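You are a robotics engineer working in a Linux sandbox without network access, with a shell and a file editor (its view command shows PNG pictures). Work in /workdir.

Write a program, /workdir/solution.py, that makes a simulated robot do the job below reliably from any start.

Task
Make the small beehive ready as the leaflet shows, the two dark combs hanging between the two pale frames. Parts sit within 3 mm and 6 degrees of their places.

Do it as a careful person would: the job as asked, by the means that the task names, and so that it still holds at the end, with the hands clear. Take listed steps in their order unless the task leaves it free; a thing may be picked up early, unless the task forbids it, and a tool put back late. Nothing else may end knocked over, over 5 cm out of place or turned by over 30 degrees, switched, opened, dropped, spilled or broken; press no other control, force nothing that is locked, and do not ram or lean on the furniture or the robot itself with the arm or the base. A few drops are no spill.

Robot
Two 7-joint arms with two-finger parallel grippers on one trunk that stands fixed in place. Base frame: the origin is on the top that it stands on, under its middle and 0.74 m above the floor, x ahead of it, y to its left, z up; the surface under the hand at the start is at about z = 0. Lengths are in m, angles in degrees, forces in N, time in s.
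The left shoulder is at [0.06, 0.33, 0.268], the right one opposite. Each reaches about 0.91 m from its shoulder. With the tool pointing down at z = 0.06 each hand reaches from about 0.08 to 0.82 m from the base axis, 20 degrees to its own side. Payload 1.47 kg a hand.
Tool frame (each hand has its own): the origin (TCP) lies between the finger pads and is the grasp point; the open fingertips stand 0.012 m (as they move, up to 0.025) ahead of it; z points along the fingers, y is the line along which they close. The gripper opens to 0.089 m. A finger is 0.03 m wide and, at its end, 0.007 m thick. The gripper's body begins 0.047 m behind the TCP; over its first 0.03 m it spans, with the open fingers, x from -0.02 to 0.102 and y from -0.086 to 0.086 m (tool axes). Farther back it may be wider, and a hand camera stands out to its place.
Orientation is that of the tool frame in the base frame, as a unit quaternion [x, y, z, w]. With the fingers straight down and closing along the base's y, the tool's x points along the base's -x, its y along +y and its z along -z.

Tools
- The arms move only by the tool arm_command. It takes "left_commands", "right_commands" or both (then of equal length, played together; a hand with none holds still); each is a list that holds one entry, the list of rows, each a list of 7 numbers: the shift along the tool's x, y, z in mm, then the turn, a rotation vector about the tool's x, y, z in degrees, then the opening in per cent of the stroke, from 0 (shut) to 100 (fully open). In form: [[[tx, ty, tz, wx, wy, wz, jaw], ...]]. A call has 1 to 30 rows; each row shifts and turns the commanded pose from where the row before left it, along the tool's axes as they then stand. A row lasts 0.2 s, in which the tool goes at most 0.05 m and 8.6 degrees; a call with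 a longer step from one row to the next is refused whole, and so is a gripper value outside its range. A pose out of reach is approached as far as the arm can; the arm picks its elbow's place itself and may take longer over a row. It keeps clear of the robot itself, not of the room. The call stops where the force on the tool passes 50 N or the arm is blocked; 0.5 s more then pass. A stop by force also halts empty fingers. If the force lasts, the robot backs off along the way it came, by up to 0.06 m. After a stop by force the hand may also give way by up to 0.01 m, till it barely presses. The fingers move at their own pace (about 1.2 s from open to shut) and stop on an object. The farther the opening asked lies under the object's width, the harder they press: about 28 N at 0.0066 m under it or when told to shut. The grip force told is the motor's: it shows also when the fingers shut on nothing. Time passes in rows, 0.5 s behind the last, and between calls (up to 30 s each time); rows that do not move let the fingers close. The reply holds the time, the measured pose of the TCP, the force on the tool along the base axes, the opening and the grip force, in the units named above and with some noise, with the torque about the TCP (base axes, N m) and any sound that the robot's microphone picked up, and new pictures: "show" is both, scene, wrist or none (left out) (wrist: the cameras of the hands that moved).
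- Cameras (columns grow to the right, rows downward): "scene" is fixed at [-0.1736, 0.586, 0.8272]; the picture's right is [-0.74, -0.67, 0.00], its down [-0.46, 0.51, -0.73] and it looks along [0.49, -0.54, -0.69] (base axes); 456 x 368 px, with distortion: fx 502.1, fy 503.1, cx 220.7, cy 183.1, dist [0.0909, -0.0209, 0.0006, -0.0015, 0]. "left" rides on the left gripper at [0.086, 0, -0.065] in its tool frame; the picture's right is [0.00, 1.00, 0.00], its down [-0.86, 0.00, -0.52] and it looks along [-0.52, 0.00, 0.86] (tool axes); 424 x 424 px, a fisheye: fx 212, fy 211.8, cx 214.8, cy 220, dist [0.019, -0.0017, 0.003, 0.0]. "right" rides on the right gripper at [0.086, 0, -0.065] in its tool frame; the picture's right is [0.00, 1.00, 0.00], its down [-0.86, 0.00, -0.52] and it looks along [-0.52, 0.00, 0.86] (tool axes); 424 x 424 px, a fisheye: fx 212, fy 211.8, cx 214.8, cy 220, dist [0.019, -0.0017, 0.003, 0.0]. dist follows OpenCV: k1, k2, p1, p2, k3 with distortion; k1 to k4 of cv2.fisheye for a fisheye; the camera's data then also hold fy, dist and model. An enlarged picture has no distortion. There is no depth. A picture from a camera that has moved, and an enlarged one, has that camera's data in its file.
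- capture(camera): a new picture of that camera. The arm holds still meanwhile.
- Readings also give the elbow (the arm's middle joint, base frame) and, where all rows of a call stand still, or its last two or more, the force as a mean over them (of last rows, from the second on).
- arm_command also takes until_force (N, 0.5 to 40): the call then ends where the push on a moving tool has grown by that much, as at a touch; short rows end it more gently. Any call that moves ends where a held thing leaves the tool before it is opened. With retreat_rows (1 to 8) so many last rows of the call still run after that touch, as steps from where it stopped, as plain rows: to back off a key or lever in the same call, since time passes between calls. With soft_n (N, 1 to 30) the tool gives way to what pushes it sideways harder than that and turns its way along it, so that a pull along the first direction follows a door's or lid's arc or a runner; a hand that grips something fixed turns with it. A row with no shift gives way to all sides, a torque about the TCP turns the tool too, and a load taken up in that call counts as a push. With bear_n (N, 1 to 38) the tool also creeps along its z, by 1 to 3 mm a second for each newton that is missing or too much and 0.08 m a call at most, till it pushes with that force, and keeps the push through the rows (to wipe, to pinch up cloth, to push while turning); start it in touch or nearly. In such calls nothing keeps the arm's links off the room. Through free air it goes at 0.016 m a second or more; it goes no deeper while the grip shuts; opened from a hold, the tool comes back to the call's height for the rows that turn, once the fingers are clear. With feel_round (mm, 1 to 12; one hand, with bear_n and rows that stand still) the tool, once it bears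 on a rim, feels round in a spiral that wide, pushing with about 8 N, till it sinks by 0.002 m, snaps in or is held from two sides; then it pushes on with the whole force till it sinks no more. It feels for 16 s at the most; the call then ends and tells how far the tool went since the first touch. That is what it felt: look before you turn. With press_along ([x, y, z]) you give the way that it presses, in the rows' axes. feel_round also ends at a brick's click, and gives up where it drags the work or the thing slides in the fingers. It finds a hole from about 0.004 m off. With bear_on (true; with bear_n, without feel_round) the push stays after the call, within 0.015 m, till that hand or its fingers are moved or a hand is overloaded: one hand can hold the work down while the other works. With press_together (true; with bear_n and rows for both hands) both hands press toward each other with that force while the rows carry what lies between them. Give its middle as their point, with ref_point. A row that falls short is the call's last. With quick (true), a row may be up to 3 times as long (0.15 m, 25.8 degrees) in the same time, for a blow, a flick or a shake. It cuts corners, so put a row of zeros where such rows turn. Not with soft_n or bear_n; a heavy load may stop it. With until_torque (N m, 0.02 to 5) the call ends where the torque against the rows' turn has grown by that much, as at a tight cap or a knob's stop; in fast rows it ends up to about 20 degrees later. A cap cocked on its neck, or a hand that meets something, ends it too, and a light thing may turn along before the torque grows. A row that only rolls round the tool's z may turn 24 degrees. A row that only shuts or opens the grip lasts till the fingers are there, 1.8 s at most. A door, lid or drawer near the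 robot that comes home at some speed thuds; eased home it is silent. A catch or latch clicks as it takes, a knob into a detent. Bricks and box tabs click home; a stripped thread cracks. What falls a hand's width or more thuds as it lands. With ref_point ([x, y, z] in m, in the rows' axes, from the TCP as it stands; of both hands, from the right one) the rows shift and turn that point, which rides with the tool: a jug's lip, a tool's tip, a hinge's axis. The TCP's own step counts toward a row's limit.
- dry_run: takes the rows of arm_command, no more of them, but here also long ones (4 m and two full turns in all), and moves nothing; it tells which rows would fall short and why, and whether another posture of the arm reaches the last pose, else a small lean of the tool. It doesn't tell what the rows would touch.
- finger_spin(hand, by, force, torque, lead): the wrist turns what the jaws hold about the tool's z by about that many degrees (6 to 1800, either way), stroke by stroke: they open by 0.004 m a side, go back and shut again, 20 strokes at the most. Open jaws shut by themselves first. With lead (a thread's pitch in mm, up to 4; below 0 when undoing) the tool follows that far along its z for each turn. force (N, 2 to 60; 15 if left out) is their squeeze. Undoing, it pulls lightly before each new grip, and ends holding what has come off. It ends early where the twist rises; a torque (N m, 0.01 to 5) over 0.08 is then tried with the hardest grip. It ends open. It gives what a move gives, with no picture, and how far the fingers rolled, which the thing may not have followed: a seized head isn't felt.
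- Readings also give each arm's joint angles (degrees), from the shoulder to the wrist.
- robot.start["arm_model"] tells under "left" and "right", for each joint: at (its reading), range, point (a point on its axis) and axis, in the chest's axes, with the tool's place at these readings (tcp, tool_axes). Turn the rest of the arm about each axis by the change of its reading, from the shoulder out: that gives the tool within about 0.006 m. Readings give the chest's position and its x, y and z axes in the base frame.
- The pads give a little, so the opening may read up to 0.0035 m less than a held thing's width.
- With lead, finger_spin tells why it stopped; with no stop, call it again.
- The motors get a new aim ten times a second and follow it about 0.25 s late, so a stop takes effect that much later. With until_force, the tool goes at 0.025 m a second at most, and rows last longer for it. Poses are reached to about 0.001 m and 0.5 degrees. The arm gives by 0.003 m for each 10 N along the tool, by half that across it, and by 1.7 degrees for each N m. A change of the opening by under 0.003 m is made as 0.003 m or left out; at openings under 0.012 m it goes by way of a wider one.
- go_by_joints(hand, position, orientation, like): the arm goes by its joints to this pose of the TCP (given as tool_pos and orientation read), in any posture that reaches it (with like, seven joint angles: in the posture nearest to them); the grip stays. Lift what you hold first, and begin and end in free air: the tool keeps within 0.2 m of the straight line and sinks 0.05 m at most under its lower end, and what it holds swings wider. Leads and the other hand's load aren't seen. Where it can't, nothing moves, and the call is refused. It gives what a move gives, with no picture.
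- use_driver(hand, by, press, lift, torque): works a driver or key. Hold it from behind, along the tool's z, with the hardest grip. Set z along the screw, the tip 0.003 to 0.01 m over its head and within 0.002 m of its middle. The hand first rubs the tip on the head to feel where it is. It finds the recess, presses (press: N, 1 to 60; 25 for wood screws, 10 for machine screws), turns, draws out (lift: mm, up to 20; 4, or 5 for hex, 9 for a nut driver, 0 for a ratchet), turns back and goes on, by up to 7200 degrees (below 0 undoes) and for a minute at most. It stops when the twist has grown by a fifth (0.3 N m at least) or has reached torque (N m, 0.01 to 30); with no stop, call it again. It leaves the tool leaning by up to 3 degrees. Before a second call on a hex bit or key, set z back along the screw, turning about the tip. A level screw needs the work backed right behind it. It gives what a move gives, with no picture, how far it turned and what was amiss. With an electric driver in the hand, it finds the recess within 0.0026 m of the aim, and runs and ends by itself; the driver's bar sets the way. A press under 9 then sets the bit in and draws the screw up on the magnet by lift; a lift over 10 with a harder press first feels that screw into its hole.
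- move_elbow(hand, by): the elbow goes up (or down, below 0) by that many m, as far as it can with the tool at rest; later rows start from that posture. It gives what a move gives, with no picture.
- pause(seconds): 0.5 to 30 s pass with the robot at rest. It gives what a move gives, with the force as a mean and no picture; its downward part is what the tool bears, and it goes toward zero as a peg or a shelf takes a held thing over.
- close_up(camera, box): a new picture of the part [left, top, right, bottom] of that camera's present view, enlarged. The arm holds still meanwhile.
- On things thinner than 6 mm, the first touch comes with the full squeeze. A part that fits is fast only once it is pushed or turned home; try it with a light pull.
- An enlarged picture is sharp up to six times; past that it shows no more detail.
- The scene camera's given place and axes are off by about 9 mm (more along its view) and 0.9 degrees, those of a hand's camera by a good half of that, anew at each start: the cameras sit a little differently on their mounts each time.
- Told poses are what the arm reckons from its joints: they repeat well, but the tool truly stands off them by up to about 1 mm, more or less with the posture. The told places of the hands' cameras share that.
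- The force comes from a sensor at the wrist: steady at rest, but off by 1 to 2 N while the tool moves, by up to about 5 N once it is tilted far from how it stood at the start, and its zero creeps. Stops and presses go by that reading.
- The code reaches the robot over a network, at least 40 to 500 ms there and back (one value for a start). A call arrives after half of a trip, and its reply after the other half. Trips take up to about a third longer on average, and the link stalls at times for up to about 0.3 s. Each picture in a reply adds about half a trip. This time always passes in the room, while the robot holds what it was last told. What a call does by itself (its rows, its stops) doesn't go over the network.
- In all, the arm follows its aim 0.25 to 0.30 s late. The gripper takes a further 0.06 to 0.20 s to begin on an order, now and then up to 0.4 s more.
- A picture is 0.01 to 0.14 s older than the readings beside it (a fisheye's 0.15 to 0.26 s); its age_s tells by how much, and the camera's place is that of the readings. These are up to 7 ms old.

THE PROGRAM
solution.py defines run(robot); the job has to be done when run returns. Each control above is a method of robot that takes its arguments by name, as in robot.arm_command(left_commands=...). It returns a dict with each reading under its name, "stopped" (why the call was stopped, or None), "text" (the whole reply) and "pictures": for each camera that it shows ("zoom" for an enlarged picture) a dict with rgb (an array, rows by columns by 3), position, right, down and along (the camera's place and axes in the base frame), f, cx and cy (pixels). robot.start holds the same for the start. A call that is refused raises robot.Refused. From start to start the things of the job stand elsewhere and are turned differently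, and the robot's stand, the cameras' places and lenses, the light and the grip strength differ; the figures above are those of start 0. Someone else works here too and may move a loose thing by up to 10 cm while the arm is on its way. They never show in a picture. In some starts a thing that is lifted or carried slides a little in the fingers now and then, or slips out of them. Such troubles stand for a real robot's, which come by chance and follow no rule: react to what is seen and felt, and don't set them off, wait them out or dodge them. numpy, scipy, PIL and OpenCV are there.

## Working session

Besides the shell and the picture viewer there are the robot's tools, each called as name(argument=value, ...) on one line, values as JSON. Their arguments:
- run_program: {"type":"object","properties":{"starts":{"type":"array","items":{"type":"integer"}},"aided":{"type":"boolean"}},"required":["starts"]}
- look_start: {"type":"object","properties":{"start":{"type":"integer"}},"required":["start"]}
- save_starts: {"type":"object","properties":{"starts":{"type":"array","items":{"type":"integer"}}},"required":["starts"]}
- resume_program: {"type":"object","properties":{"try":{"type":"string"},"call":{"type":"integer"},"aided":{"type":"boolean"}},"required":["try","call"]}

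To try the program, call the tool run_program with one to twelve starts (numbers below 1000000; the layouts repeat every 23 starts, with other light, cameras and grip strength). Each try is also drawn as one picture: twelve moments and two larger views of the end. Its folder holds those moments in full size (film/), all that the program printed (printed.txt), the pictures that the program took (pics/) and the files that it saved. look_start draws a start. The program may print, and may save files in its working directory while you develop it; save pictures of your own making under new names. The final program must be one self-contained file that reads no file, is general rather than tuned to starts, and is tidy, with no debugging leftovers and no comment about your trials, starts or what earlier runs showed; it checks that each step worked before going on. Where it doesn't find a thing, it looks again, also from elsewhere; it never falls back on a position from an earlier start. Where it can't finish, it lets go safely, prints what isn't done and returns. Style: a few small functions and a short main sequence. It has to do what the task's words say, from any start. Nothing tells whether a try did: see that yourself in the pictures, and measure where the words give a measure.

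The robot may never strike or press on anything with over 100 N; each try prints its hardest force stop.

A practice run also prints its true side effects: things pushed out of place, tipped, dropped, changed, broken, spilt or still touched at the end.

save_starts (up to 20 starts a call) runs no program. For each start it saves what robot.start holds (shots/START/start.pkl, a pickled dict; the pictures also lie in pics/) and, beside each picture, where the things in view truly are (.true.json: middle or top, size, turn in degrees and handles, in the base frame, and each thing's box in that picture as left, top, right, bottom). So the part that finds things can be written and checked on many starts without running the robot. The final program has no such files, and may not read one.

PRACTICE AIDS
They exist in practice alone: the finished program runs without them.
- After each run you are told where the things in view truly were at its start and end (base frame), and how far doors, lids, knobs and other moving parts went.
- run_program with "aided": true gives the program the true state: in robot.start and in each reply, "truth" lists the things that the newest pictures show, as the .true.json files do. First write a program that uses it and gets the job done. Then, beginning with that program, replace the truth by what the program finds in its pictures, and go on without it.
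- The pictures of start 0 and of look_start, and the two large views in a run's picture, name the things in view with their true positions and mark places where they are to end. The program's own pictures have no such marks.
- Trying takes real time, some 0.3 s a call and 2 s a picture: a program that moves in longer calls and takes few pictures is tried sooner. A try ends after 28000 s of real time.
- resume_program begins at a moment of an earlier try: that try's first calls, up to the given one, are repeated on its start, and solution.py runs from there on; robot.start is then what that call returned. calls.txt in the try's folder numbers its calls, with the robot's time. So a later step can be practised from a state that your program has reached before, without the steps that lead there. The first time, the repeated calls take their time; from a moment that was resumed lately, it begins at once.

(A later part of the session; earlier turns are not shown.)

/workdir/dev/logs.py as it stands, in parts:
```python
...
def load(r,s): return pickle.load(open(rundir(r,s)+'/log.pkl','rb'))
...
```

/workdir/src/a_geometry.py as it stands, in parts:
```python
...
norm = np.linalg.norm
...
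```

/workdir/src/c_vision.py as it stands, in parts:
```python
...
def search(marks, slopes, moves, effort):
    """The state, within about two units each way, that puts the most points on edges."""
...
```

View /workdir/pics/b.png

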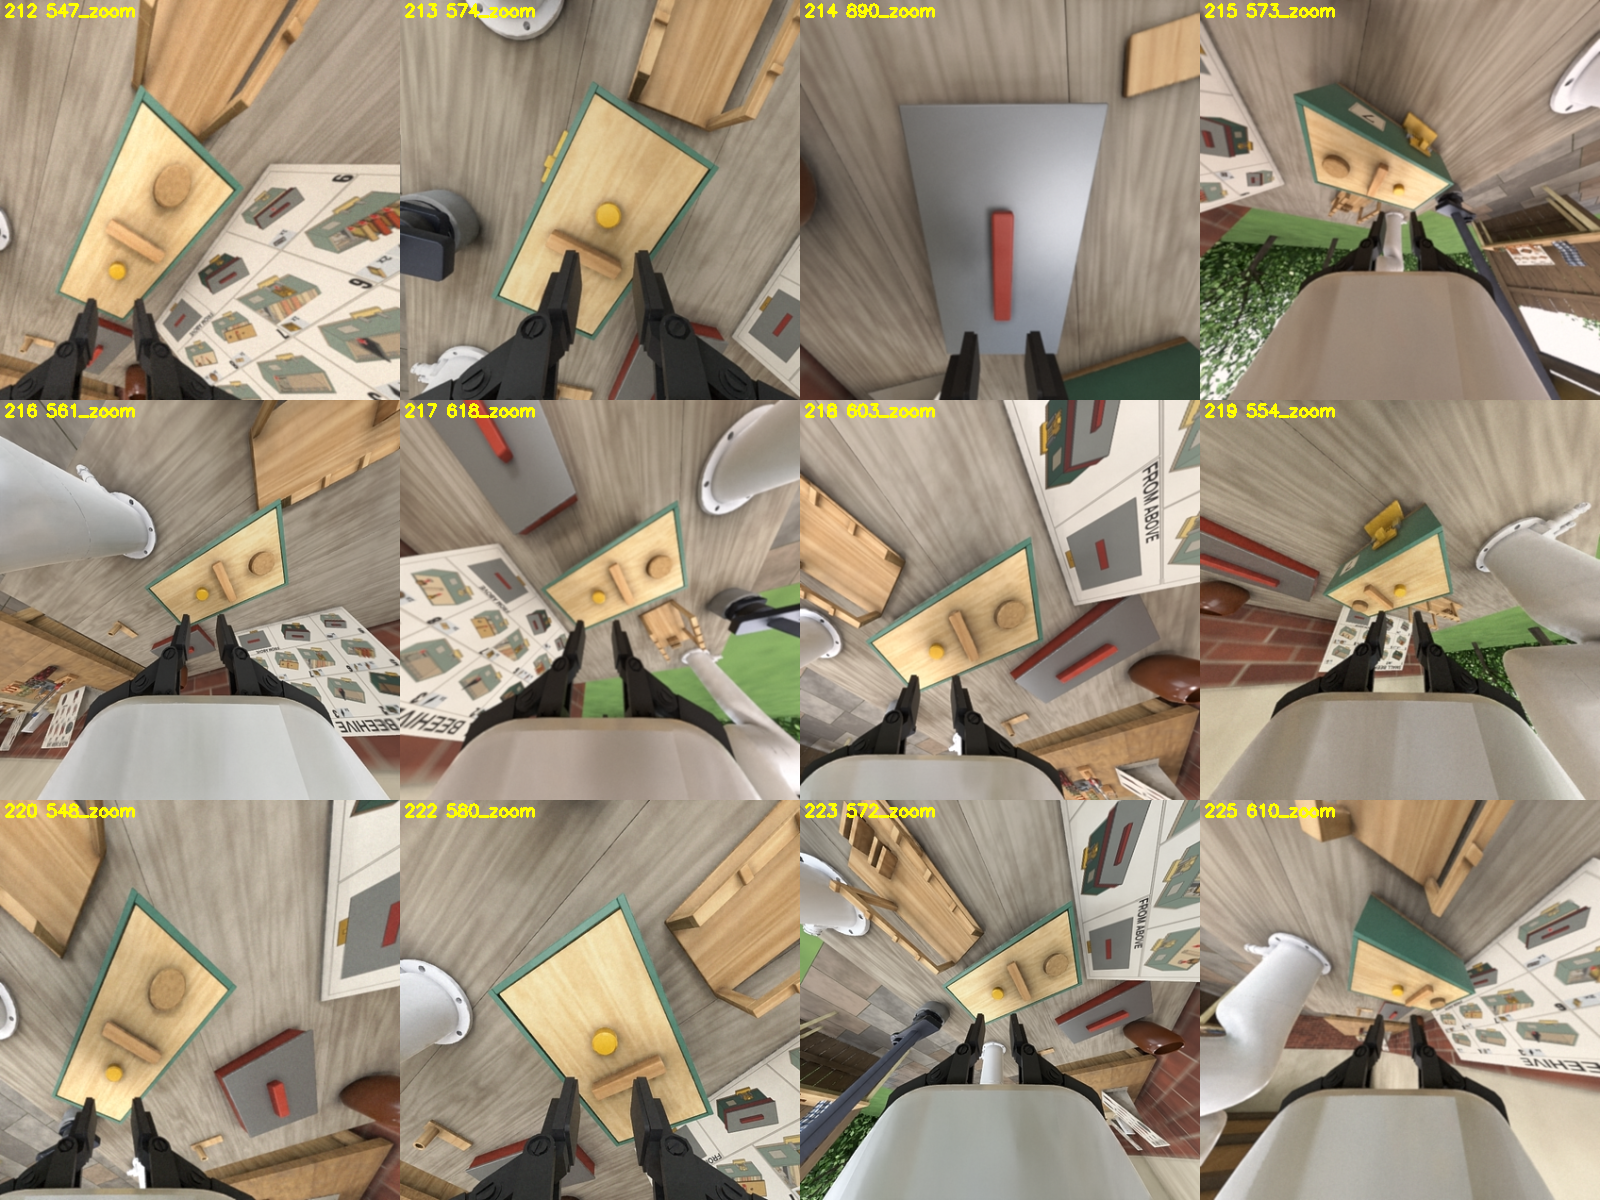

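View /workdir/pics/a.png

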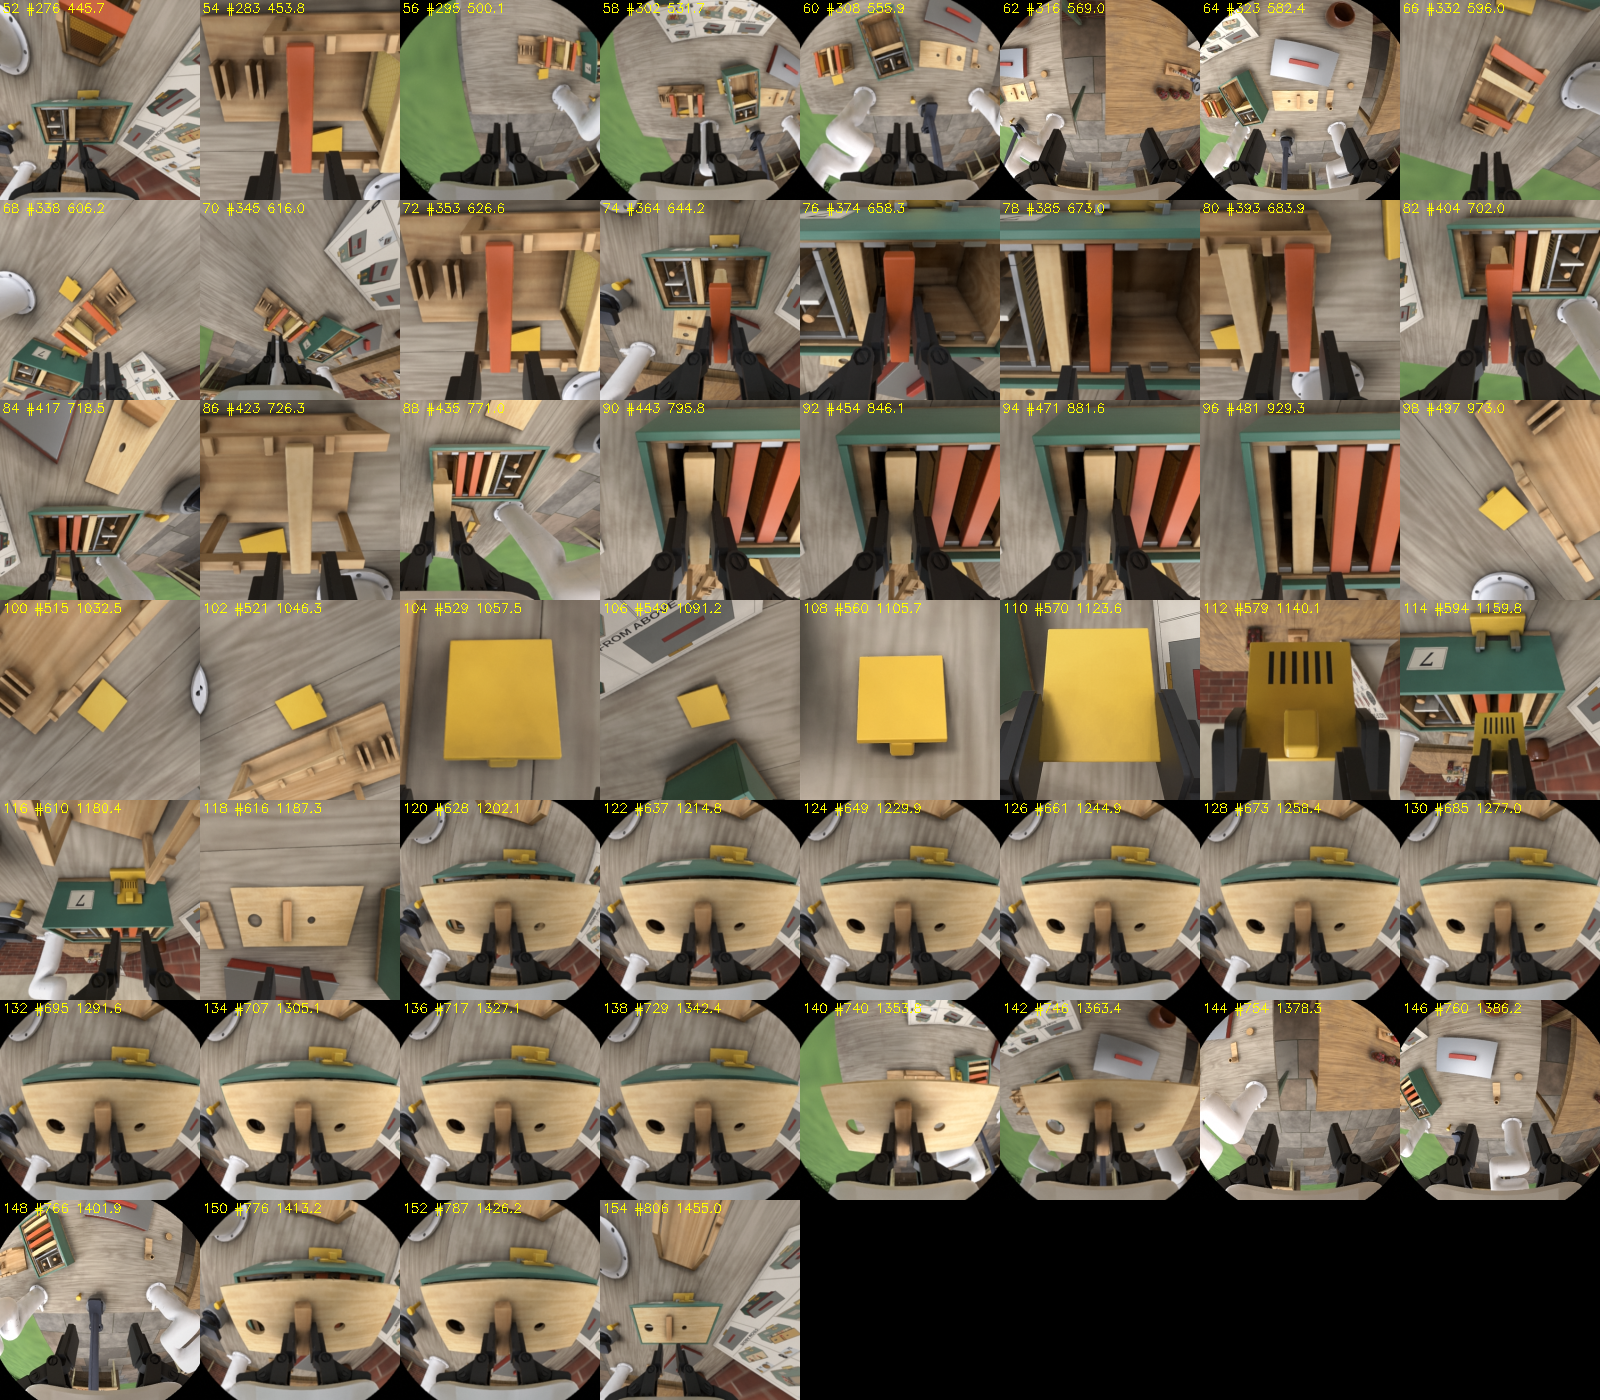

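```bash
cd /workdir/dev; cat > tol.py <<'E'
import numpy as np,sys
from collections import defaultdict
P=dict(F=[(23,0),(-85,0)],C=[(-13,0),(-49,0)],X=[(48,0)],T=[(81.5,0)],L=[(81.5,25),(81.5,-25)],S=[(-40,-77.5)],W=[(0,0)],Q=[(-31.2,0)],B=[(81.6,0)],R=[(0,0)])
per=dict(F=180,C=180,X=180,T=180,L=90,S=360,W=360,R=180)
al=defaultdict(list)
for line in open(sys.argv[1]):
    s,*it=[x.split() for x in line.split(';')]
    h=np.array(it[0][1:],float); a=np.radians(h[2]); Rm=np.array([[np.cos(a),np.sin(a)],[-np.sin(a),np.cos(a)]])
    out=[]
    for k,*v in it[1:]:
        v=np.array(v,float); p=Rm@(v[:2]-h[:2])+(0,-14.5); e=min((p-q for q in P[k]),key=np.linalg.norm)
        dy=(v[2]-h[2]+per[k]/2)%per[k]-per[k]/2 if k in per else 0
        al[k].append([*e,dy]); out.append('%s%.1f'%(k,np.linalg.norm(e)))
    print(s[0],*out)
for k,v in al.items(): v=np.array(v); print(k,len(v),'mean',v.mean(0).round(1),'sd',v.std(0).round(1),'max',abs(v).max(0).round(1))
E
cat > end37.txt <<'E'
212;H 349 -192 91;F 335 -277 90;C 335 -241 90;C 335 -205 -89;F 333 -169 90;X 334 -143 91;S 413 -231 90;T 333 -110 90;L 358 -109 90;L 310 -109 0;W 334 -192 90;Q 334 -222 0;B 333 -110 0;R 334 -192 -90
213;H 217 88 -103;F 226 63 -103;C 234 98 -103;C 242 133 -103;F 250 167 -103;T 212 4 -103;L 190 9 76;W 231 85 -103;B 211 7 0;R 232 85 -104
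214;H 314 200 -164;W 318 186 -164;Q 347 195 0;B 240 164 0;R 318 186 -165
215;H 277 -25 4;F 191 -17 4;C 264 -12 -176;C 227 -15 -176;F 299 -8 4;X 324 -7 -176;S 242 -91 4;T 357 -5 -176;L 355 20 -85;L 360 -31 5;W 277 -11 4;B 359 -5 0;R 276 -9 -176
216;H 263 -207 89;F 247 -291 -91;C 250 -219 89;C 249 -256 -91;F 250 -184 -91;X 251 -159 90;S 326 -249 89;T 250 -127 89;L 225 -127 179;L 275 -127 179;W 249 -206 89;Q 247 -237 0;R 250 -207 89
217;H 345 -215 -170;F 430 -214 -171;C 395 -221 -171;C 359 -226 -170;F 324 -234 10;X 300 -236 -170;S 373 -146 -171;T 267 -243 9;L 271 -269 -171;L 263 -217 -171;W 347 -229 -171;Q 378 -225 0;B 267 -242 0;R 347 -229 10
218;H 328 115 -13;F 248 148 167;C 318 132 -13;C 284 140 -13;F 355 125 -13;S 276 61 -13;T 411 111 167;L 417 137 -103;W 332 129 -13;B 412 112 0;R 332 128 167
219;H 244 92 -27;F 175 144 -27;C 240 111 -27;C 207 128 -27;F 271 95 -27;S 179 53 -27;T 324 68 153;L 312 45 -117;W 249 104 -27;Q 220 118 0;R 251 106 153
220;H 248 117 25;C 197 109 -155;T 315 165 -155;L 326 142 25;W 242 130 25;B 316 163 0;R 241 132 -155
222;H 261 -145 -10;F 287 -134 170;C 251 -129 -10;C 215 -122 -10;F 181 -116 -10;X 311 -139 -10;S 211 -200 -10;T 344 -145 170;L 340 -171 -10;L 348 -121 -100;W 264 -130 -10;Q 233 -124 0;R 263 -130 -10
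223;H 321 -17 -1;F 236 0 179;C 272 -1 179;S 279 -79 -1;T 402 -5 -1;W 321 -3 -1;R 321 -3 179
225;H 337 -234 -9;F 361 -224 -9;C 290 -212 -9;C 327 -218 -9;F 255 -205 -9;X 386 -228 -9;S 287 -290 -9;T 419 -232 -9;L 415 -259 -98;L 424 -207 -9;W 338 -220 -9;Q 306 -217 0;B 418 -233 0;R 339 -221 171
E
python3 tol.py end37.txt
```

```text
212 F1.0 C0.4 C0.4 F1.1 X1.3 S0.3 T0.8 L1.3 L2.9 W0.6 Q1.8 B0.7 R0.6
213 F0.7 C0.6 C0.5 F0.6 T1.5 L2.5 W0.3 B2.5 R0.9
214 W0.1 Q1.0 B0.6 R0.1
215 F0.6 C1.1 C1.1 F0.9 X0.2 S0.6 T0.3 L0.6 L1.5 W1.1 B1.6 R1.5
216 F0.7 C1.9 C1.4 F1.1 X1.7 S1.2 T1.7 L2.2 L1.3 W0.9 Q1.3 R1.5
217 F1.3 C0.8 C1.7 F1.1 X1.6 S0.5 T0.5 L1.1 L1.8 W0.6 Q1.2 B1.5 R0.6
218 F0.5 C0.6 C0.5 F1.7 S2.0 T0.4 L2.0 W0.7 B1.7 R1.3
219 F0.5 C1.0 C0.8 F0.5 S1.3 T0.8 L0.7 W1.8 Q3.0 R1.2
220 C0.6 T0.8 L0.3 W0.2 B1.6 R2.1
222 F1.1 C0.6 C0.3 F1.2 X0.2 S0.3 T0.3 L1.6 L0.8 W0.9 Q1.3 R0.9
223 F1.1 C0.7 S1.0 T1.3 W0.6 R0.6
225 F1.2 C0.9 C0.7 F1.4 X1.1 S0.6 T0.9 L2.1 L0.8 W1.3 Q3.3 B1.9 R1.3
F 19 mean [ 0.2  0.3 -0.2] sd [0.6 0.7 0.4] max [1.2 1.3 1. ]
C 20 mean [ 0.1 -0.3 -0.1] sd [0.6 0.7 0.3] max [1.1 1.7 1. ]
X 6 mean [ 0.1 -0.7  0.2] sd [0.6 0.7 0.4] max [1.3 1.7 1. ]
S 9 mean [-0.  -0.4 -0.2] sd [0.7 0.5 0.4] max [1.5 1.3 1. ]
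T 11 mean [-0.  -0.1 -0.2] sd [0.8 0.5 0.4] max [1.7 1.1 1. ]
L 16 mean [ 0.2 -0.3 -0.1] sd [1.1 1.2 0.7] max [2.2 2.  1. ]
W 12 mean [ 0.1 -0.2 -0.2] sd [0.6 0.6 0.4] max [1.2 1.5 1. ]
Q 7 mean [-0.1 -0.1  0. ] sd [1.3 1.5 0. ] max [2.1 2.6 0. ]
B 8 mean [-0.1 -0.6  0. ] sd [1.1 1.1 0. ] max [1.8 2.1 0. ]
R 12 mean [ 0.   0.2 -0.2] sd [0.4 1.1 0.4] max [1.  2.1 1. ]
```

```bash
cd /workdir/dev; cat > cam.py <<'E'
import glob,sys,json,numpy as np
d='/workdir/runs/%s_start%s'%tuple(sys.argv[1:3]); a,b=map(int,sys.argv[3:5])
fs=sorted(glob.glob(d+'/pics/*.json'),key=lambda f:int(f.split('/')[-1].split('_')[0]))
for i,f in list(enumerate(fs))[a:b]:
    j=json.load(open(f)); print(i,f.split('/')[-1],np.round(np.multiply(j['position'],1000),1),np.round(j['along'],3),np.round(j['right'],3))
E
python3 cam.py 037 214 118 155; sed -n 590,640p ../runs/037_start214/calls.txt | tr '\n' ';'
```

```text
118 616_zoom.json [185.9 -80.3 244. ] [ 0.515 -0.013 -0.857] [ 0.02   1.    -0.003]
119 619_zoom.json [184.4 -79.6 138. ] [ 0.521 -0.009 -0.854] [0.02  1.    0.002]
120 628_left.json [288.3 273.6 264.8] [ 0.138 -0.497 -0.856] [0.964 0.265 0.002]
121 631_left.json [278.3 263.9 252.9] [ 0.138 -0.497 -0.857] [0.964 0.265 0.002]
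122 637_left.json [276.7 263.4 224.6] [ 0.146 -0.502 -0.852] [0.962 0.273 0.004]
123 644_left.json [278.8 264.  220.9] [ 0.134 -0.503 -0.854] [ 0.964  0.268 -0.006]
124 649_left.json [280.1 263.3 221.4] [ 0.129 -0.497 -0.858] [ 0.964  0.268 -0.01 ]
125 656_left.json [279.  264.2 221.2] [ 0.123 -0.501 -0.857] [ 0.964  0.267 -0.018]
126 661_left.json [280.7 261.9 221.7] [ 0.118 -0.495 -0.861] [ 0.963  0.268 -0.022]
127 666_left.json [278.4 263.1 222.9] [ 0.118 -0.495 -0.861] [ 0.963  0.268 -0.022]
128 673_left.json [279.9 262.1 222.2] [ 0.125 -0.488 -0.864] [ 0.966  0.26  -0.007]
129 678_left.json [277.9 262.7 222.8] [ 0.135 -0.491 -0.861] [ 0.96   0.279 -0.008]
130 685_left.json [279.5 263.9 221.8] [ 0.136 -0.488 -0.862] [ 0.963  0.27  -0.001]
131 690_left.json [279.8 262.1 221.8] [ 0.126 -0.49  -0.862] [ 0.963  0.27  -0.012]
132 695_left.json [279.6 263.2 222.4] [ 0.115 -0.492 -0.863] [ 0.965  0.263 -0.022]
133 700_left.json [278.1 261.3 222.4] [ 0.124 -0.487 -0.864] [ 0.962  0.271 -0.014]
134 707_left.json [279.6 263.2 221.7] [ 0.14  -0.487 -0.862] [0.963 0.269 0.004]
135 712_left.json [279.8 263.5 222.9] [ 0.114 -0.485 -0.867] [ 0.963  0.269 -0.024]
136 717_left.json [279.7 260.8 222.5] [ 0.121 -0.494 -0.861] [ 0.963  0.269 -0.019]
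137 723_left.json [277.9 261.6 222.8] [ 0.122 -0.483 -0.867] [ 0.963  0.269 -0.014]
138 729_left.json [277.9 265.2 221.9] [ 0.132 -0.485 -0.864] [ 0.963  0.269 -0.004]
139 737_left.json [256.4 570.4 463.5] [-0.514 -0.003 -0.858] [ 0.002 -1.     0.002]
140 740_left.json [437.2 530.1 463. ] [-0.52   0.001 -0.854] [-0.002 -1.     0.   ]
141 743_left.json [486.8 269.3 463.5] [-0.519  0.    -0.855] [-0.001 -1.     0.001]
142 746_left.json [506.7   0.6 463.5] [-0.519  0.001 -0.855] [-0.001 -1.     0.   ]
143 749_left.json [267.7  29.1 463. ] [-0.518  0.001 -0.856] [-0.001 -1.    -0.001]
144 754_right.json [ 257.  -569.6  464.9] [-0.514 -0.004 -0.858] [ 0.    -1.     0.004]
145 757_right.json [ 436.8 -529.8  465.3] [-0.515 -0.003 -0.857] [ 0.    -1.     0.004]
146 760_right.json [ 487.3 -269.9  465.1] [-0.515 -0.004 -0.857] [ 0.001 -1.     0.004]
147 763_right.json [ 5.071e+02 -4.000e-01  4.652e+02] [-0.515 -0.004 -0.857] [ 0.    -1.     0.004]
148 766_right.json [267.1 -29.5 464.7] [-0.515 -0.004 -0.857] [ 0.    -1.     0.004]
149 773_left.json [289.5 272.5 266.2] [ 0.128 -0.483 -0.866] [ 0.965  0.263 -0.004]
150 776_left.json [279.8 262.6 253.8] [ 0.128 -0.483 -0.866] [ 0.965  0.263 -0.004]
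151 780_left.json [277.8 261.1 226.9] [ 0.138 -0.478 -0.867] [0.962 0.271 0.003]
152 787_left.json [278.1 261.9 223. ] [ 0.138 -0.478 -0.868] [0.962 0.271 0.003]
153 797_left.json [279.7 260.5 223.7] [ 0.131 -0.473 -0.871] [ 0.963  0.268 -0.001]
154 806_zoom.json [281.7 260.2 295.6] [ 0.12  -0.481 -0.868] [ 0.963  0.268 -0.016]
590 1153.1 s capture;591 1155.3 s arm_command;592 1157.4 s arm_command;593 1158.6 s arm_command;594 1159.8 s pause;595 1159.9 s capture;596 1162.1 s arm_command;597 1164.0 s arm_command;598 1165.0 s arm_command;599 1166.5 s arm_command;600 1167.7 s arm_command;601 1168.8 s pause;602 1169.0 s capture;603 1171.3 s arm_command;604 1173.0 s arm_command;605 1173.9 s arm_command;606 1175.1 s pause;607 1175.3 s capture;608 1177.5 s arm_command;609 1179.5 s arm_command;610 1180.4 s arm_command;611 1181.6 s pause;612 1181.8 s capture;613 1183.9 s arm_command;614 1184.8 s arm_command;615 1186.4 s arm_command;616 1187.3 s arm_command;617 1188.5 s pause;618 1188.7 s capture;619 1190.9 s arm_command;620 1192.7 s arm_command;621 1193.6 s arm_command;622 1194.8 s pause;623 1195.0 s capture;624 1197.1 s arm_command;625 1198.0 s arm_command;626 1198.9 s arm_command;627 1201.0 s arm_command;628 1202.1 s arm_command;629 1203.3 s pause;630 1203.5 s capture;631 1205.7 s arm_command;632 1207.8 s arm_command;633 1208.9 s arm_command;634 1210.1 s pause;635 1210.3 s capture;636 1212.5 s arm_command;637 1214.8 s arm_command;638 1215.9 s arm_command;639 1217.1 s pause;640 1217.3 s capture;
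```

```bash
cd /workdir/dev; cat > /tmp/c.py <<'E'
import glob,re,numpy as np
from collections import defaultdict
D=defaultdict(list)
for d in sorted(glob.glob('/workdir/runs/03[2-6]_*')):
    try: L=open(d+'/log.txt').read().split('\n')
    except: continue
    feel=False
    for i,l in enumerate(L):
        if '=====' in l: feel=False
        m=re.search(r' [lr] ar 2  \[',l)
        if m and i and 'touch' in L[i-1]:
            g=lambda s: np.array(re.search(r'\[([^\]]*)\]',s).group(1).split(),float)
            a,b=g(L[i-1]),g(l)
            if a[2]-b[2]>-0.5:
                print(d[-12:],'feel',(b-a)[:3].round(1),'tool',a[3:],re.search(r'F \[[^\]]*\]',l).group(0),l.split('STOP')[1][-50:] if 'STOP' in l else ''); feel=True
        m=re.search(r'done (.*) \[(.*)\]',l)
        if m: D[m.group(1)+('*' if feel else '')].append(np.array(m.group(2).split(),float))
for k,v in sorted(D.items()):
    v=np.array(v); r=np.linalg.norm(v[:,:2],axis=1); print(k,len(v),'sd',v[:,:3].std(0).round(1),'r pct',np.percentile(r,[50,75,90,97,100]).round(1))
E
python3 /tmp/c.py
```

```text
/032_start13 feel [ -7.    4.5 -35.1] tool [174.8  -0.5 179.4] F [-0.6 -5.7  4.8] 
033_start100 feel [ -5.1  -3.6 -37. ] tool [ 62.9  23.9 179.6] F [ 2.4 -4.5 12.5] 
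033_start102 feel [-0.4 -0.5 -5.2] tool [   9.9   11.9 -179.5] F [-0.2  0.3 -0.5] it sank and bears again, or is held from two sides
033_start103 feel [ -2.8  -0.2 -37.1] tool [  77.1   -0.4 -178.8] F [-2.   1.6  4.6] 
033_start104 feel [ -0.8  -1.7 -39. ] tool [ 61.5  23.5 178.8] F [-0.2 -0.1  0.4] it sank and bears again, or is held from two sides
033_start109 feel [ -4.7  -1.8 -37.3] tool [-29.9   0.2 179.7] F [-0.9  3.3  1.6] it sank and bears again, or is held from two sides
033_start110 feel [ -2.1  -1.6 -44.1] tool [ 112.6   30.2 -177.8] F [-0.7  1.4  0.6] it sank and bears again, or is held from two sides
034_start112 feel [ -1.3  -3.  -38.1] tool [  8.1  -0.4 179.9] F [2.9 0.  6.1] 
034_start113 feel [ -4.5  -0.1 -37.8] tool [  41.1   -0.2 -179.4] F [ 1.3 -4.1  7.3] 
034_start117 feel [ -2.4  -2.9 -37.7] tool [ -14.4    0.  -179.7] F [0.2 3.7 5.2] 
034_start119 feel [ -1.3  -0.9 -37. ] tool [  -3.3   -0.3 -178.8] F [-3.2 -5.5  7.9] 
034_start122 feel [ -2.4  -0.8 -36.8] tool [ 135.9   -0.6 -179.6] F [-1.1 -1.9  6.2] 
035_start123 feel [ -0.6  -0.7 -37.7] tool [  64.6   24.5 -178.5] F [-0.8 -0.4  1.4] it sank and bears again, or is held from two sides
035_start127 feel [ -0.1  -0.3 -39.6] tool [ 62.   23.3 179.7] F [-0.6  1.1  1.4] it sank and bears again, or is held from two sides
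035_start130 feel [ -2.9   0.8 -38.1] tool [-4.020e+01 -1.000e-01 -1.792e+02] F [ 0.3 -0.2  0.4] it sank and bears again, or is held from two sides
035_start133 feel [ -3.2  -2.2 -38.4] tool [ 80.9  32.  179.7] F [0.  1.7 0.9] it sank and bears again, or is held from two sides
035_start134 feel [ -0.7   0.6 -38.5] tool [ -15.5   -0.6 -178.6] F [-0.4 -0.4  0.8] it sank and bears again, or is held from two sides
036_start135 feel [ -3.6   0.4 -38.4] tool [   8.8    0.3 -179.7] F [-0.1 -0.4  0.7] it sank and bears again, or is held from two sides
036_start143 feel [ -6.6  -4.  -36.5] tool [ 1.204e+02  1.000e-01 -1.791e+02] F [ 5.7 -3.2  5.8] 
036_start155 feel [-0.3 -0.4 -5.1] tool [ 2.000e-01 -1.000e-01 -1.789e+02] F [-0.2  0.7  1.2] it sank and bears again, or is held from two sides
comb 91 sd [0.4 0.8 0.3] r pct [0.8 1.1 1.2 1.4 1.6]
crown board 43 sd [0.5 0.5 0.6] r pct [0.6 0.9 1.1 1.2 1.4]
entrance slide 43 sd [0.4 0.4 0.3] r pct [0.7 0.9 1.  1.2 1.3]
feed bung 40 sd [0.4 0.5 0.4] r pct [0.5 0.7 0.8 1.1 1.2]
feed bung* 2 sd [0.  0.  0.1] r pct [0.2 0.3 0.3 0.3 0.3]
feeder trough 45 sd [0.6 0.5 0.3] r pct [0.6 0.8 1.1 1.4 1.9]
float 90 sd [0.7 0.7 0.5] r pct [0.8 1.1 1.4 2.  2.6]
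pale frame 90 sd [0.3 0.6 0.4] r pct [0.6 0.8 1.  1.1 2.3]
queen cage 25 sd [0.6 0.5 0.4] r pct [0.9 1.  1.3 1.6 1.9]
queen cage* 17 sd [1.3 1.5 0.5] r pct [2.  2.8 3.1 3.2 3.3]
queen excluder 46 sd [0.9 0.7 0.3] r pct [1.  1.3 1.8 2.1 2.2]
roof 41 sd [0.7 0.6 0.5] r pct [0.7 1.2 1.5 2.2 2.2]
```

```bash
cd /workdir; grep -l "feel_round" old/src_*/* | head -3; cat > /tmp/c.py <<'E'
import glob,re,numpy as np
from collections import defaultdict
for r in range(18,37):
    D=defaultdict(list)
    for d in sorted(glob.glob('/workdir/runs/%03d_*'%r)):
        try: L=open(d+'/log.txt').read().split('\n')
        except: continue
        cur=None
        for i,l in enumerate(L):
            m=re.search(r'===== (\D*) ',l)
            if m: cur=m.group(1).split(' [')[0].split()[-1] ; n=0
            if cur and re.search(r' [lr] ar \d+ 3 ',l) and 'touch' in l: n+=1
            if cur and (' done ' in l): D[cur].append(n); cur=None
        if cur: D[cur].append(-n)
    print(r,{k:''.join('%d,'%x for x in v) for k,v in D.items() if k in('cage','board','bung')})
E
python3 /tmp/c.py
```

```text
old/src_023/d_arm.py
old/src_025/d_arm.py
old/src_029/d_arm.py
18 {}
19 {}
20 {'board': '1,', 'bung': '35,', 'cage': '1,'}
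21 {}
22 {'board': '0,1,1,9,', 'bung': '1,1,1,', 'cage': '1,1,1,'}
23 {}
24 {}
25 {'board': '2,1,1,1,2,1,1,4,18,1,', 'bung': '1,2,1,2,1,1,1,1,1,2,', 'cage': '1,1,2,1,0,1,1,1,1,1,'}
26 {}
27 {'board': '1,1,1,1,1,2,1,1,2,', 'bung': '1,2,1,1,-1,2,1,1,2,', 'cage': '1,1,1,1,1,1,1,1,'}
28 {}
29 {'board': '2,1,1,1,1,1,1,1,3,', 'bung': '1,1,1,1,1,1,1,1,1,', 'cage': '1,1,1,1,1,0,1,1,1,'}
30 {}
31 {'board': '1,1,3,1,', 'bung': '1,1,1,1,', 'cage': '1,1,1,1,'}
32 {'board': '1,1,', 'bung': '1,', 'cage': '1,1,'}
33 {'board': '1,2,1,1,1,1,0,1,1,1,1,1,', 'bung': '1,1,1,1,1,1,1,1,1,1,1,', 'cage': '1,1,1,1,1,1,1,1,1,-1,1,'}
34 {'board': '2,1,1,1,1,3,1,1,2,3,', 'bung': '1,1,1,1,1,1,1,1,1,1,', 'cage': '1,1,1,1,1,1,1,1,1,1,'}
35 {'board': '1,1,1,1,1,6,1,1,1,18,', 'bung': '1,1,1,1,1,1,1,1,1,1,', 'cage': '1,1,1,1,1,1,1,1,1,1,'}
36 {'board': '1,1,1,1,1,1,1,1,1,1,', 'bung': '1,1,1,1,1,1,1,1,1,1,', 'cage': '1,1,1,1,1,1,1,1,1,1,'}
```

```bash
cd /workdir/dev; grep -l "would not go in" ../runs/035*/log.txt ../runs/025*/log.txt; grep -n "===== crown" ../runs/035_start134/log.txt; t=$(grep "===== crown" ../runs/035_start134/log.txt | awk '{print $1}'); W=135 ./lg 35 134 $t 9999 '\* |hive \[' | awk '!/crown board \[/ || NR%3==0' | head -70
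```

```text
../runs/035_start134/log.txt
../runs/025_start12/log.txt
../runs/025_start6/log.txt
882: 860.1 ===== crown board [ 218.5 -361.     1.3   91.2    0.     0. ]
 860.1 fit#543 entrance slide [96] share 0.68 d [0.1 0.1 0.1 -0.1 -0. -0.] at [378.6 -55.7 12.1 164.7 -0.2 1.8] 
 860.1 fit#545 entrance slide [96] share 0.69 d [-0. -0. -0. -0. -0. -0.1] at [378.6 -55.9 12.1 164.6 -0.1 2.] 
 860.1 done entrance slide [-0.4 0.3 -0.1 1.8 -0.2 -0.3]
 860.1 -- pick right crown board grasp(w16 c36)
 862.7 r ar 1 [398.5 14. 184.1 74.1 21.1 -179.8] gap 24.1 F [-0.1 -0.4 -0.6] 
 864.7 r go 0 [292.1 -343.6 184.3 1.2 24. -179.5] gap 24.1 F [0.2 -0.4 -0.4] [-2 -23 0 146 -1 82 -3] 
 868.6 r ar 6 [244.6 -343. 75.1 1.2 24.1 179.6] gap 24.1 F [-0.2 -0.4 -0.1] 
 869.8 fit#548 crown board [98] share 0.87 d [-0. 0. -0. -0. -0. -0.] at [218.9 -360.1 0.5 91.3 0.3 0.1] 
 869.8 fit#554 crown board [97, 98] share 0.84 d [-0. -0. -0. 0. 0. 0.] at [218.9 -360.4 0.5 91.3 0.2 0.1] 
 872.6 r ar 1 [238.5 -342.7 60.8 1.2 24.1 179.6] gap 24.1 F [0. -0.4 -0.4] 
 875.2 r ar 9 4 [229. -343.5 38.3 1.1 24.2 179.6] gap 24.1 F [0.1 -0.7 -0.3] 
 876.8 r ar 1 [229.2 -343.5 38.4 1.1 24.2 179.6] gap 15.8 F [0.2 -0.7 -0.5] 
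 879.0 r ar 7 [228.7 -343.1 62.1 1.2 24.2 179.7] gap 15.8 F [0.2 -0.5 -1.1] 
 880.3 SLIP crown board by [25.2 -0.5 56.9] tilt 0 dyaw -0 z 12
 880.3 r ar 11 [228.7 -343.1 101.3 1.2 24. 179.6] gap 0.0 F [-0.2 -0.4 -0.4] STOP row 4 (right hand): the held thing left the tool
 880.3 TROUBLE it slipped out of the fingers
 881.8 r ar 1 [228.3 -342.8 101.5 1.2 24. 179.6] gap 6.1 F [0.2 -0.6 -0.4] 
 884.5 r ar 9 [265.4 -341.2 183.4 1.2 24. 179.6] gap 6.1 F [0.2 -0.6 -0.5] 
 887.1 r go 0 [330.1 -562.1 296.6 1.3 9.3 -172.8] gap 6.1 F [0.1 -0.4 -0.1] [-38 -14 -2 118 -1 87 -40] 
 889.7 r go 0 [150.7 -799.1 399.3 0.1 0.1 -179.8] gap 6.1 F [0.2 -0.4 -0.5] [-70 2 -9 86 0 92 -79] 
 891.9 l go 0 [190.2 670.6 399.6 0. -0.1 180.] gap 59.8 F [0.6 -0.7 0.] [-68 -20 -1 109 0 91 -69] 
 895.3 l go 0 [370.1 630.4 399.5 -0.1 0. -179.9] gap 59.8 F [0.7 -0.2 0.] [-42 -7 -2 97 0 90 -44] 
 898.8 l go 0 [419.7 369.6 400.5 -0.1 -0.1 -179.7] gap 59.8 F [0.3 -0.8 0.4] [-6 -21 0 109 0 91 -6] 
 902.4 l go 0 [439.6 100.2 400.2 -0.1 -0.1 -179.8] gap 59.8 F [0.4 -0.5 0.1] [29 -5 2 94 0 91 31] 
 906.6 l go 0 [200. 129.7 400.4 -0.1 -0.1 -179.9] gap 59.8 F [0.9 -0.6 0.3] [53 -42 1 124 1 98 54] 
 910.6 l go 0 [410.5 406.3 421.9 -0.1 -0.1 179.8] gap 59.8 F [0.4 -0.9 0.1] [-12 -20 0 105 0 95 -12] 
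 913.1 l go 0 [150.1 800.3 400.1 -0.1 0. 180.] gap 59.8 F [0.8 -0.6 0.2] [-68 2 -12 86 0 92 -80] 
 915.4 r go 0 [189.6 -670.3 400.2 0. 0. 180.] gap 6.1 F [0.1 -0.3 -0.2] [-68 -20 -1 109 0 92 -69] 
 918.5 r go 0 [370.9 -629.2 400.2 0.1 0.2 -180.] gap 6.1 F [0.3 -0.2 -0.3] [-43 -7 -1 97 0 91 -44] 
 922.7 r go 0 [419.9 -370.1 399.8 0. 0. 180.] gap 6.1 F [-0.2 -0.4 -0.3] [-6 -21 0 109 0 91 -6] 
 926.3 r go 0 [440.1 -99.9 400.2 0. 0. 179.9] gap 6.1 F [0. -0.7 -0.4] [28 -5 3 94 0 91 31] 
 930.5 r go 0 [200.5 -130.1 400. 0. 0. 180.] gap 6.1 F [0.1 -0.6 -0.4] [53 -42 1 124 1 98 54] 
 935.2 r go 0 [409.9 -404.8 421.7 0.1 -0.1 -179.8] gap 6.1 F [0.3 -0.6 -0.7] [-12 -20 0 105 0 95 -12] 
 937.7 r go 0 [149.4 -799.3 400.3 -0. -0.1 -179.8] gap 6.1 F [0. -0.5 -0.4] [-67 2 -12 86 1 92 -80] 
 937.7 fit#560 roof [106, 105, 107, 104] share 0.69 d [-0. 0. -0. 0. 0. 0.] at [505.7 -410.3 -1. 102.8 0. 0.] 
 937.7 fit#562 roof [106, 105, 107, 104] share 0.69 d [0. -0. 0. 0. 0. -0.] at [505.7 -410.3 -1. 102.7 0. 0.] 
 937.7 fit#564 queen cage [105, 104, 106, 108] share 0.63 d [0.1 0.2 0. 0. 0. -0.] at [377.7 -595.2 -0.3 2. 0. 0.] 
 937.7 fit#566 queen cage [105, 104, 106, 108] share 0.62 d [0. -0. 0. 0. 0. -0.] at [377.7 -595.3 -0.2 1.6 0. 0.] 
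 937.7 fit#568 feed bung [106, 105, 104, 108] share 0.77 d [-0. 0. -0. 0. 0. 0.] at [343.3 -444.9 0.4 -0.9 0. 0.] 
 937.7 fit#570 feed bung [106, 105, 104, 108] share 0.77 d [0. 0. -0. 0. 0. 0.] at [343.4 -444.9 0.4 -1.1 0. 0.] 
 937.7 fit#572 cage stand [104, 105, 106, 108] share 0.53 d [0.1 0. -0. 0. 0. 0.] at [284.2 -546.2 0.4 -90.1 0. 0.] 
 937.7 fit#574 cage stand [104, 105, 106, 108] share 0.53 d [0. 0. -0. 0. 0. 0.1] at [284.2 -546.2 0.3 -90.1 0. 0.] 
 937.7 find crown board share 0.75 [218.3 -361.9 1.3 91.2 0. 0.] 2.3s
 972.8 r go 0 [213.2 -376.2 279.7 -111.1 0.2 -179.9] gap 6.1 F [0.1 -0.3 -0.1] [-18 -68 1 154 1 94 93] 
 977.3 r go 0 [233.1 -364.3 240.4 -11.4 0.1 179.9] gap 6.1 F [-0.2 -0.3 -0.3] [-11 -66 0 160 0 86 0] 
 981.8 r go 0 [218.6 -347.1 279.8 88.7 0.1 179.8] gap 6.1 F [0.1 -0.5 -0.5] [-5 -68 0 154 0 94 -94] 
 983.0 hunt fit#580 crown board [109, 110, 111] near [218. -362. 12.] score 5.69 (array([218., -362., 11.]), 'tilt 0') true ([0.219, -0
 983.0 -- pick right crown board grasp(w16 c36)
1008.9 r ar 1 [218.6 -347.1 279.7 88.5 0.2 179.8] gap 24.1 F [-0.1 -0.4 -0.5] 
1011.7 r go 0 [291.4 -342.3 184.1 1. 23.7 179.6] gap 24.1 F [0.1 -0.4 -0.1] [-2 -24 0 146 -1 81 -2] 
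1015.6 r ar 6 [244.1 -343.3 75.7 1.1 24.4 179.9] gap 24.1 F [0. -0.4 -0.2] 
1016.8 fit#585 crown board [113] share 0.86 d [-0. 0. -0. 0. -0. -0.] at [218.8 -361. 0.6 91.3 0.2 0.] 
1019.2 r ar 1 [238.5 -344.3 61.1 1. 24.2 179.9] gap 24.1 F [0.2 -0.3 -0.1] 
1021.9 r ar 9 4 [228.7 -344.3 38.5 1.1 24.2 179.9] gap 24.1 F [-0.1 -0.4 -0.2] 
1023.5 r ar 1 [228.8 -344.3 38.6 1.1 24.2 179.9] gap 15.8 F [-0.1 -0.4 0.] 
1025.7 r ar 7 [228.6 -344.2 62.7 1.1 24.1 179.9] gap 15.8 F [0.2 -0.5 -1.3] 
1028.7 r ar 11 [228. -343.2 194.1 1.1 24.1 179.9] gap 15.8 F [0.1 -0.4 -1.4] 
1031.6 r go 0 [317.8 -86.4 204.7 74.9 24. -180.] gap 15.8 F [0.1 -0.3 -1.5] [50 -3 0 123 -10 82 -22] 
1035.7 r ar 1 [308.8 -95. 193.5 74.9 24. -180.] gap 15.8 F [0. -0.4 -1.6] 
1037.0 fit#603 crown board [114, 115] share 0.80 d [0. -0. -0. 0. -0. 0.] at [321.5 -109.2 155.6 165.1 -0.1 0.2] 
1039.9 r ar 1 [308.4 -96.3 193.1 74.8 24.1 -179.9] gap 15.8 F [0.1 -0.3 -1.4] 
1040.9 r ar 1 [310.6 -95.9 193.4 74.8 24.1 -179.9] gap 15.8 F [0.1 -0.3 -1.7] 
1042.0 r ar 1 [309.3 -96.5 193. 74.9 24. -179.9] gap 15.8 F [-0.1 -0.5 -1.4] 
1044.0 r ar 6 5 [309.3 -96.6 166.4 75. 24.1 -179.9] gap 15.8 F [0.2 -0.2 -1.4] 
1045.2 fit#611 crown board [116] share 0.80 d [0. 0. -0. -0. -0. 0.] at [322.2 -110.6 128.5 165.1 -0.1 0.1] 
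1047.8 r ar 1 [309.2 -96.6 162.2 74.8 24.1 -179.9] gap 15.8 F [0.2 -0.6 -1.4] 
1049.8 r ar 6 3 [309.4 -96.6 155.5 74.5 23.8 179.4] gap 15.8 F [-0.5 -0.3 0.5] 
1050.9 r ar 1 5 [309.4 -96.6 154.1 74.4 23.7 179.3] gap 15.8 F [-0.4 -0.6 1.5] 
1052.2 r ar 15 3 [309.4 -96.5 154.1 74.4 23.7 179.3] gap 15.8 F [0.5 -0.3 0.] STOP row 3 (right hand): touch
1053.5 r ar 2 [309.4 -96.7 162.2 74.5 23.6 179.8] gap 15.8 F [0. -0.3 -1.8] 
```

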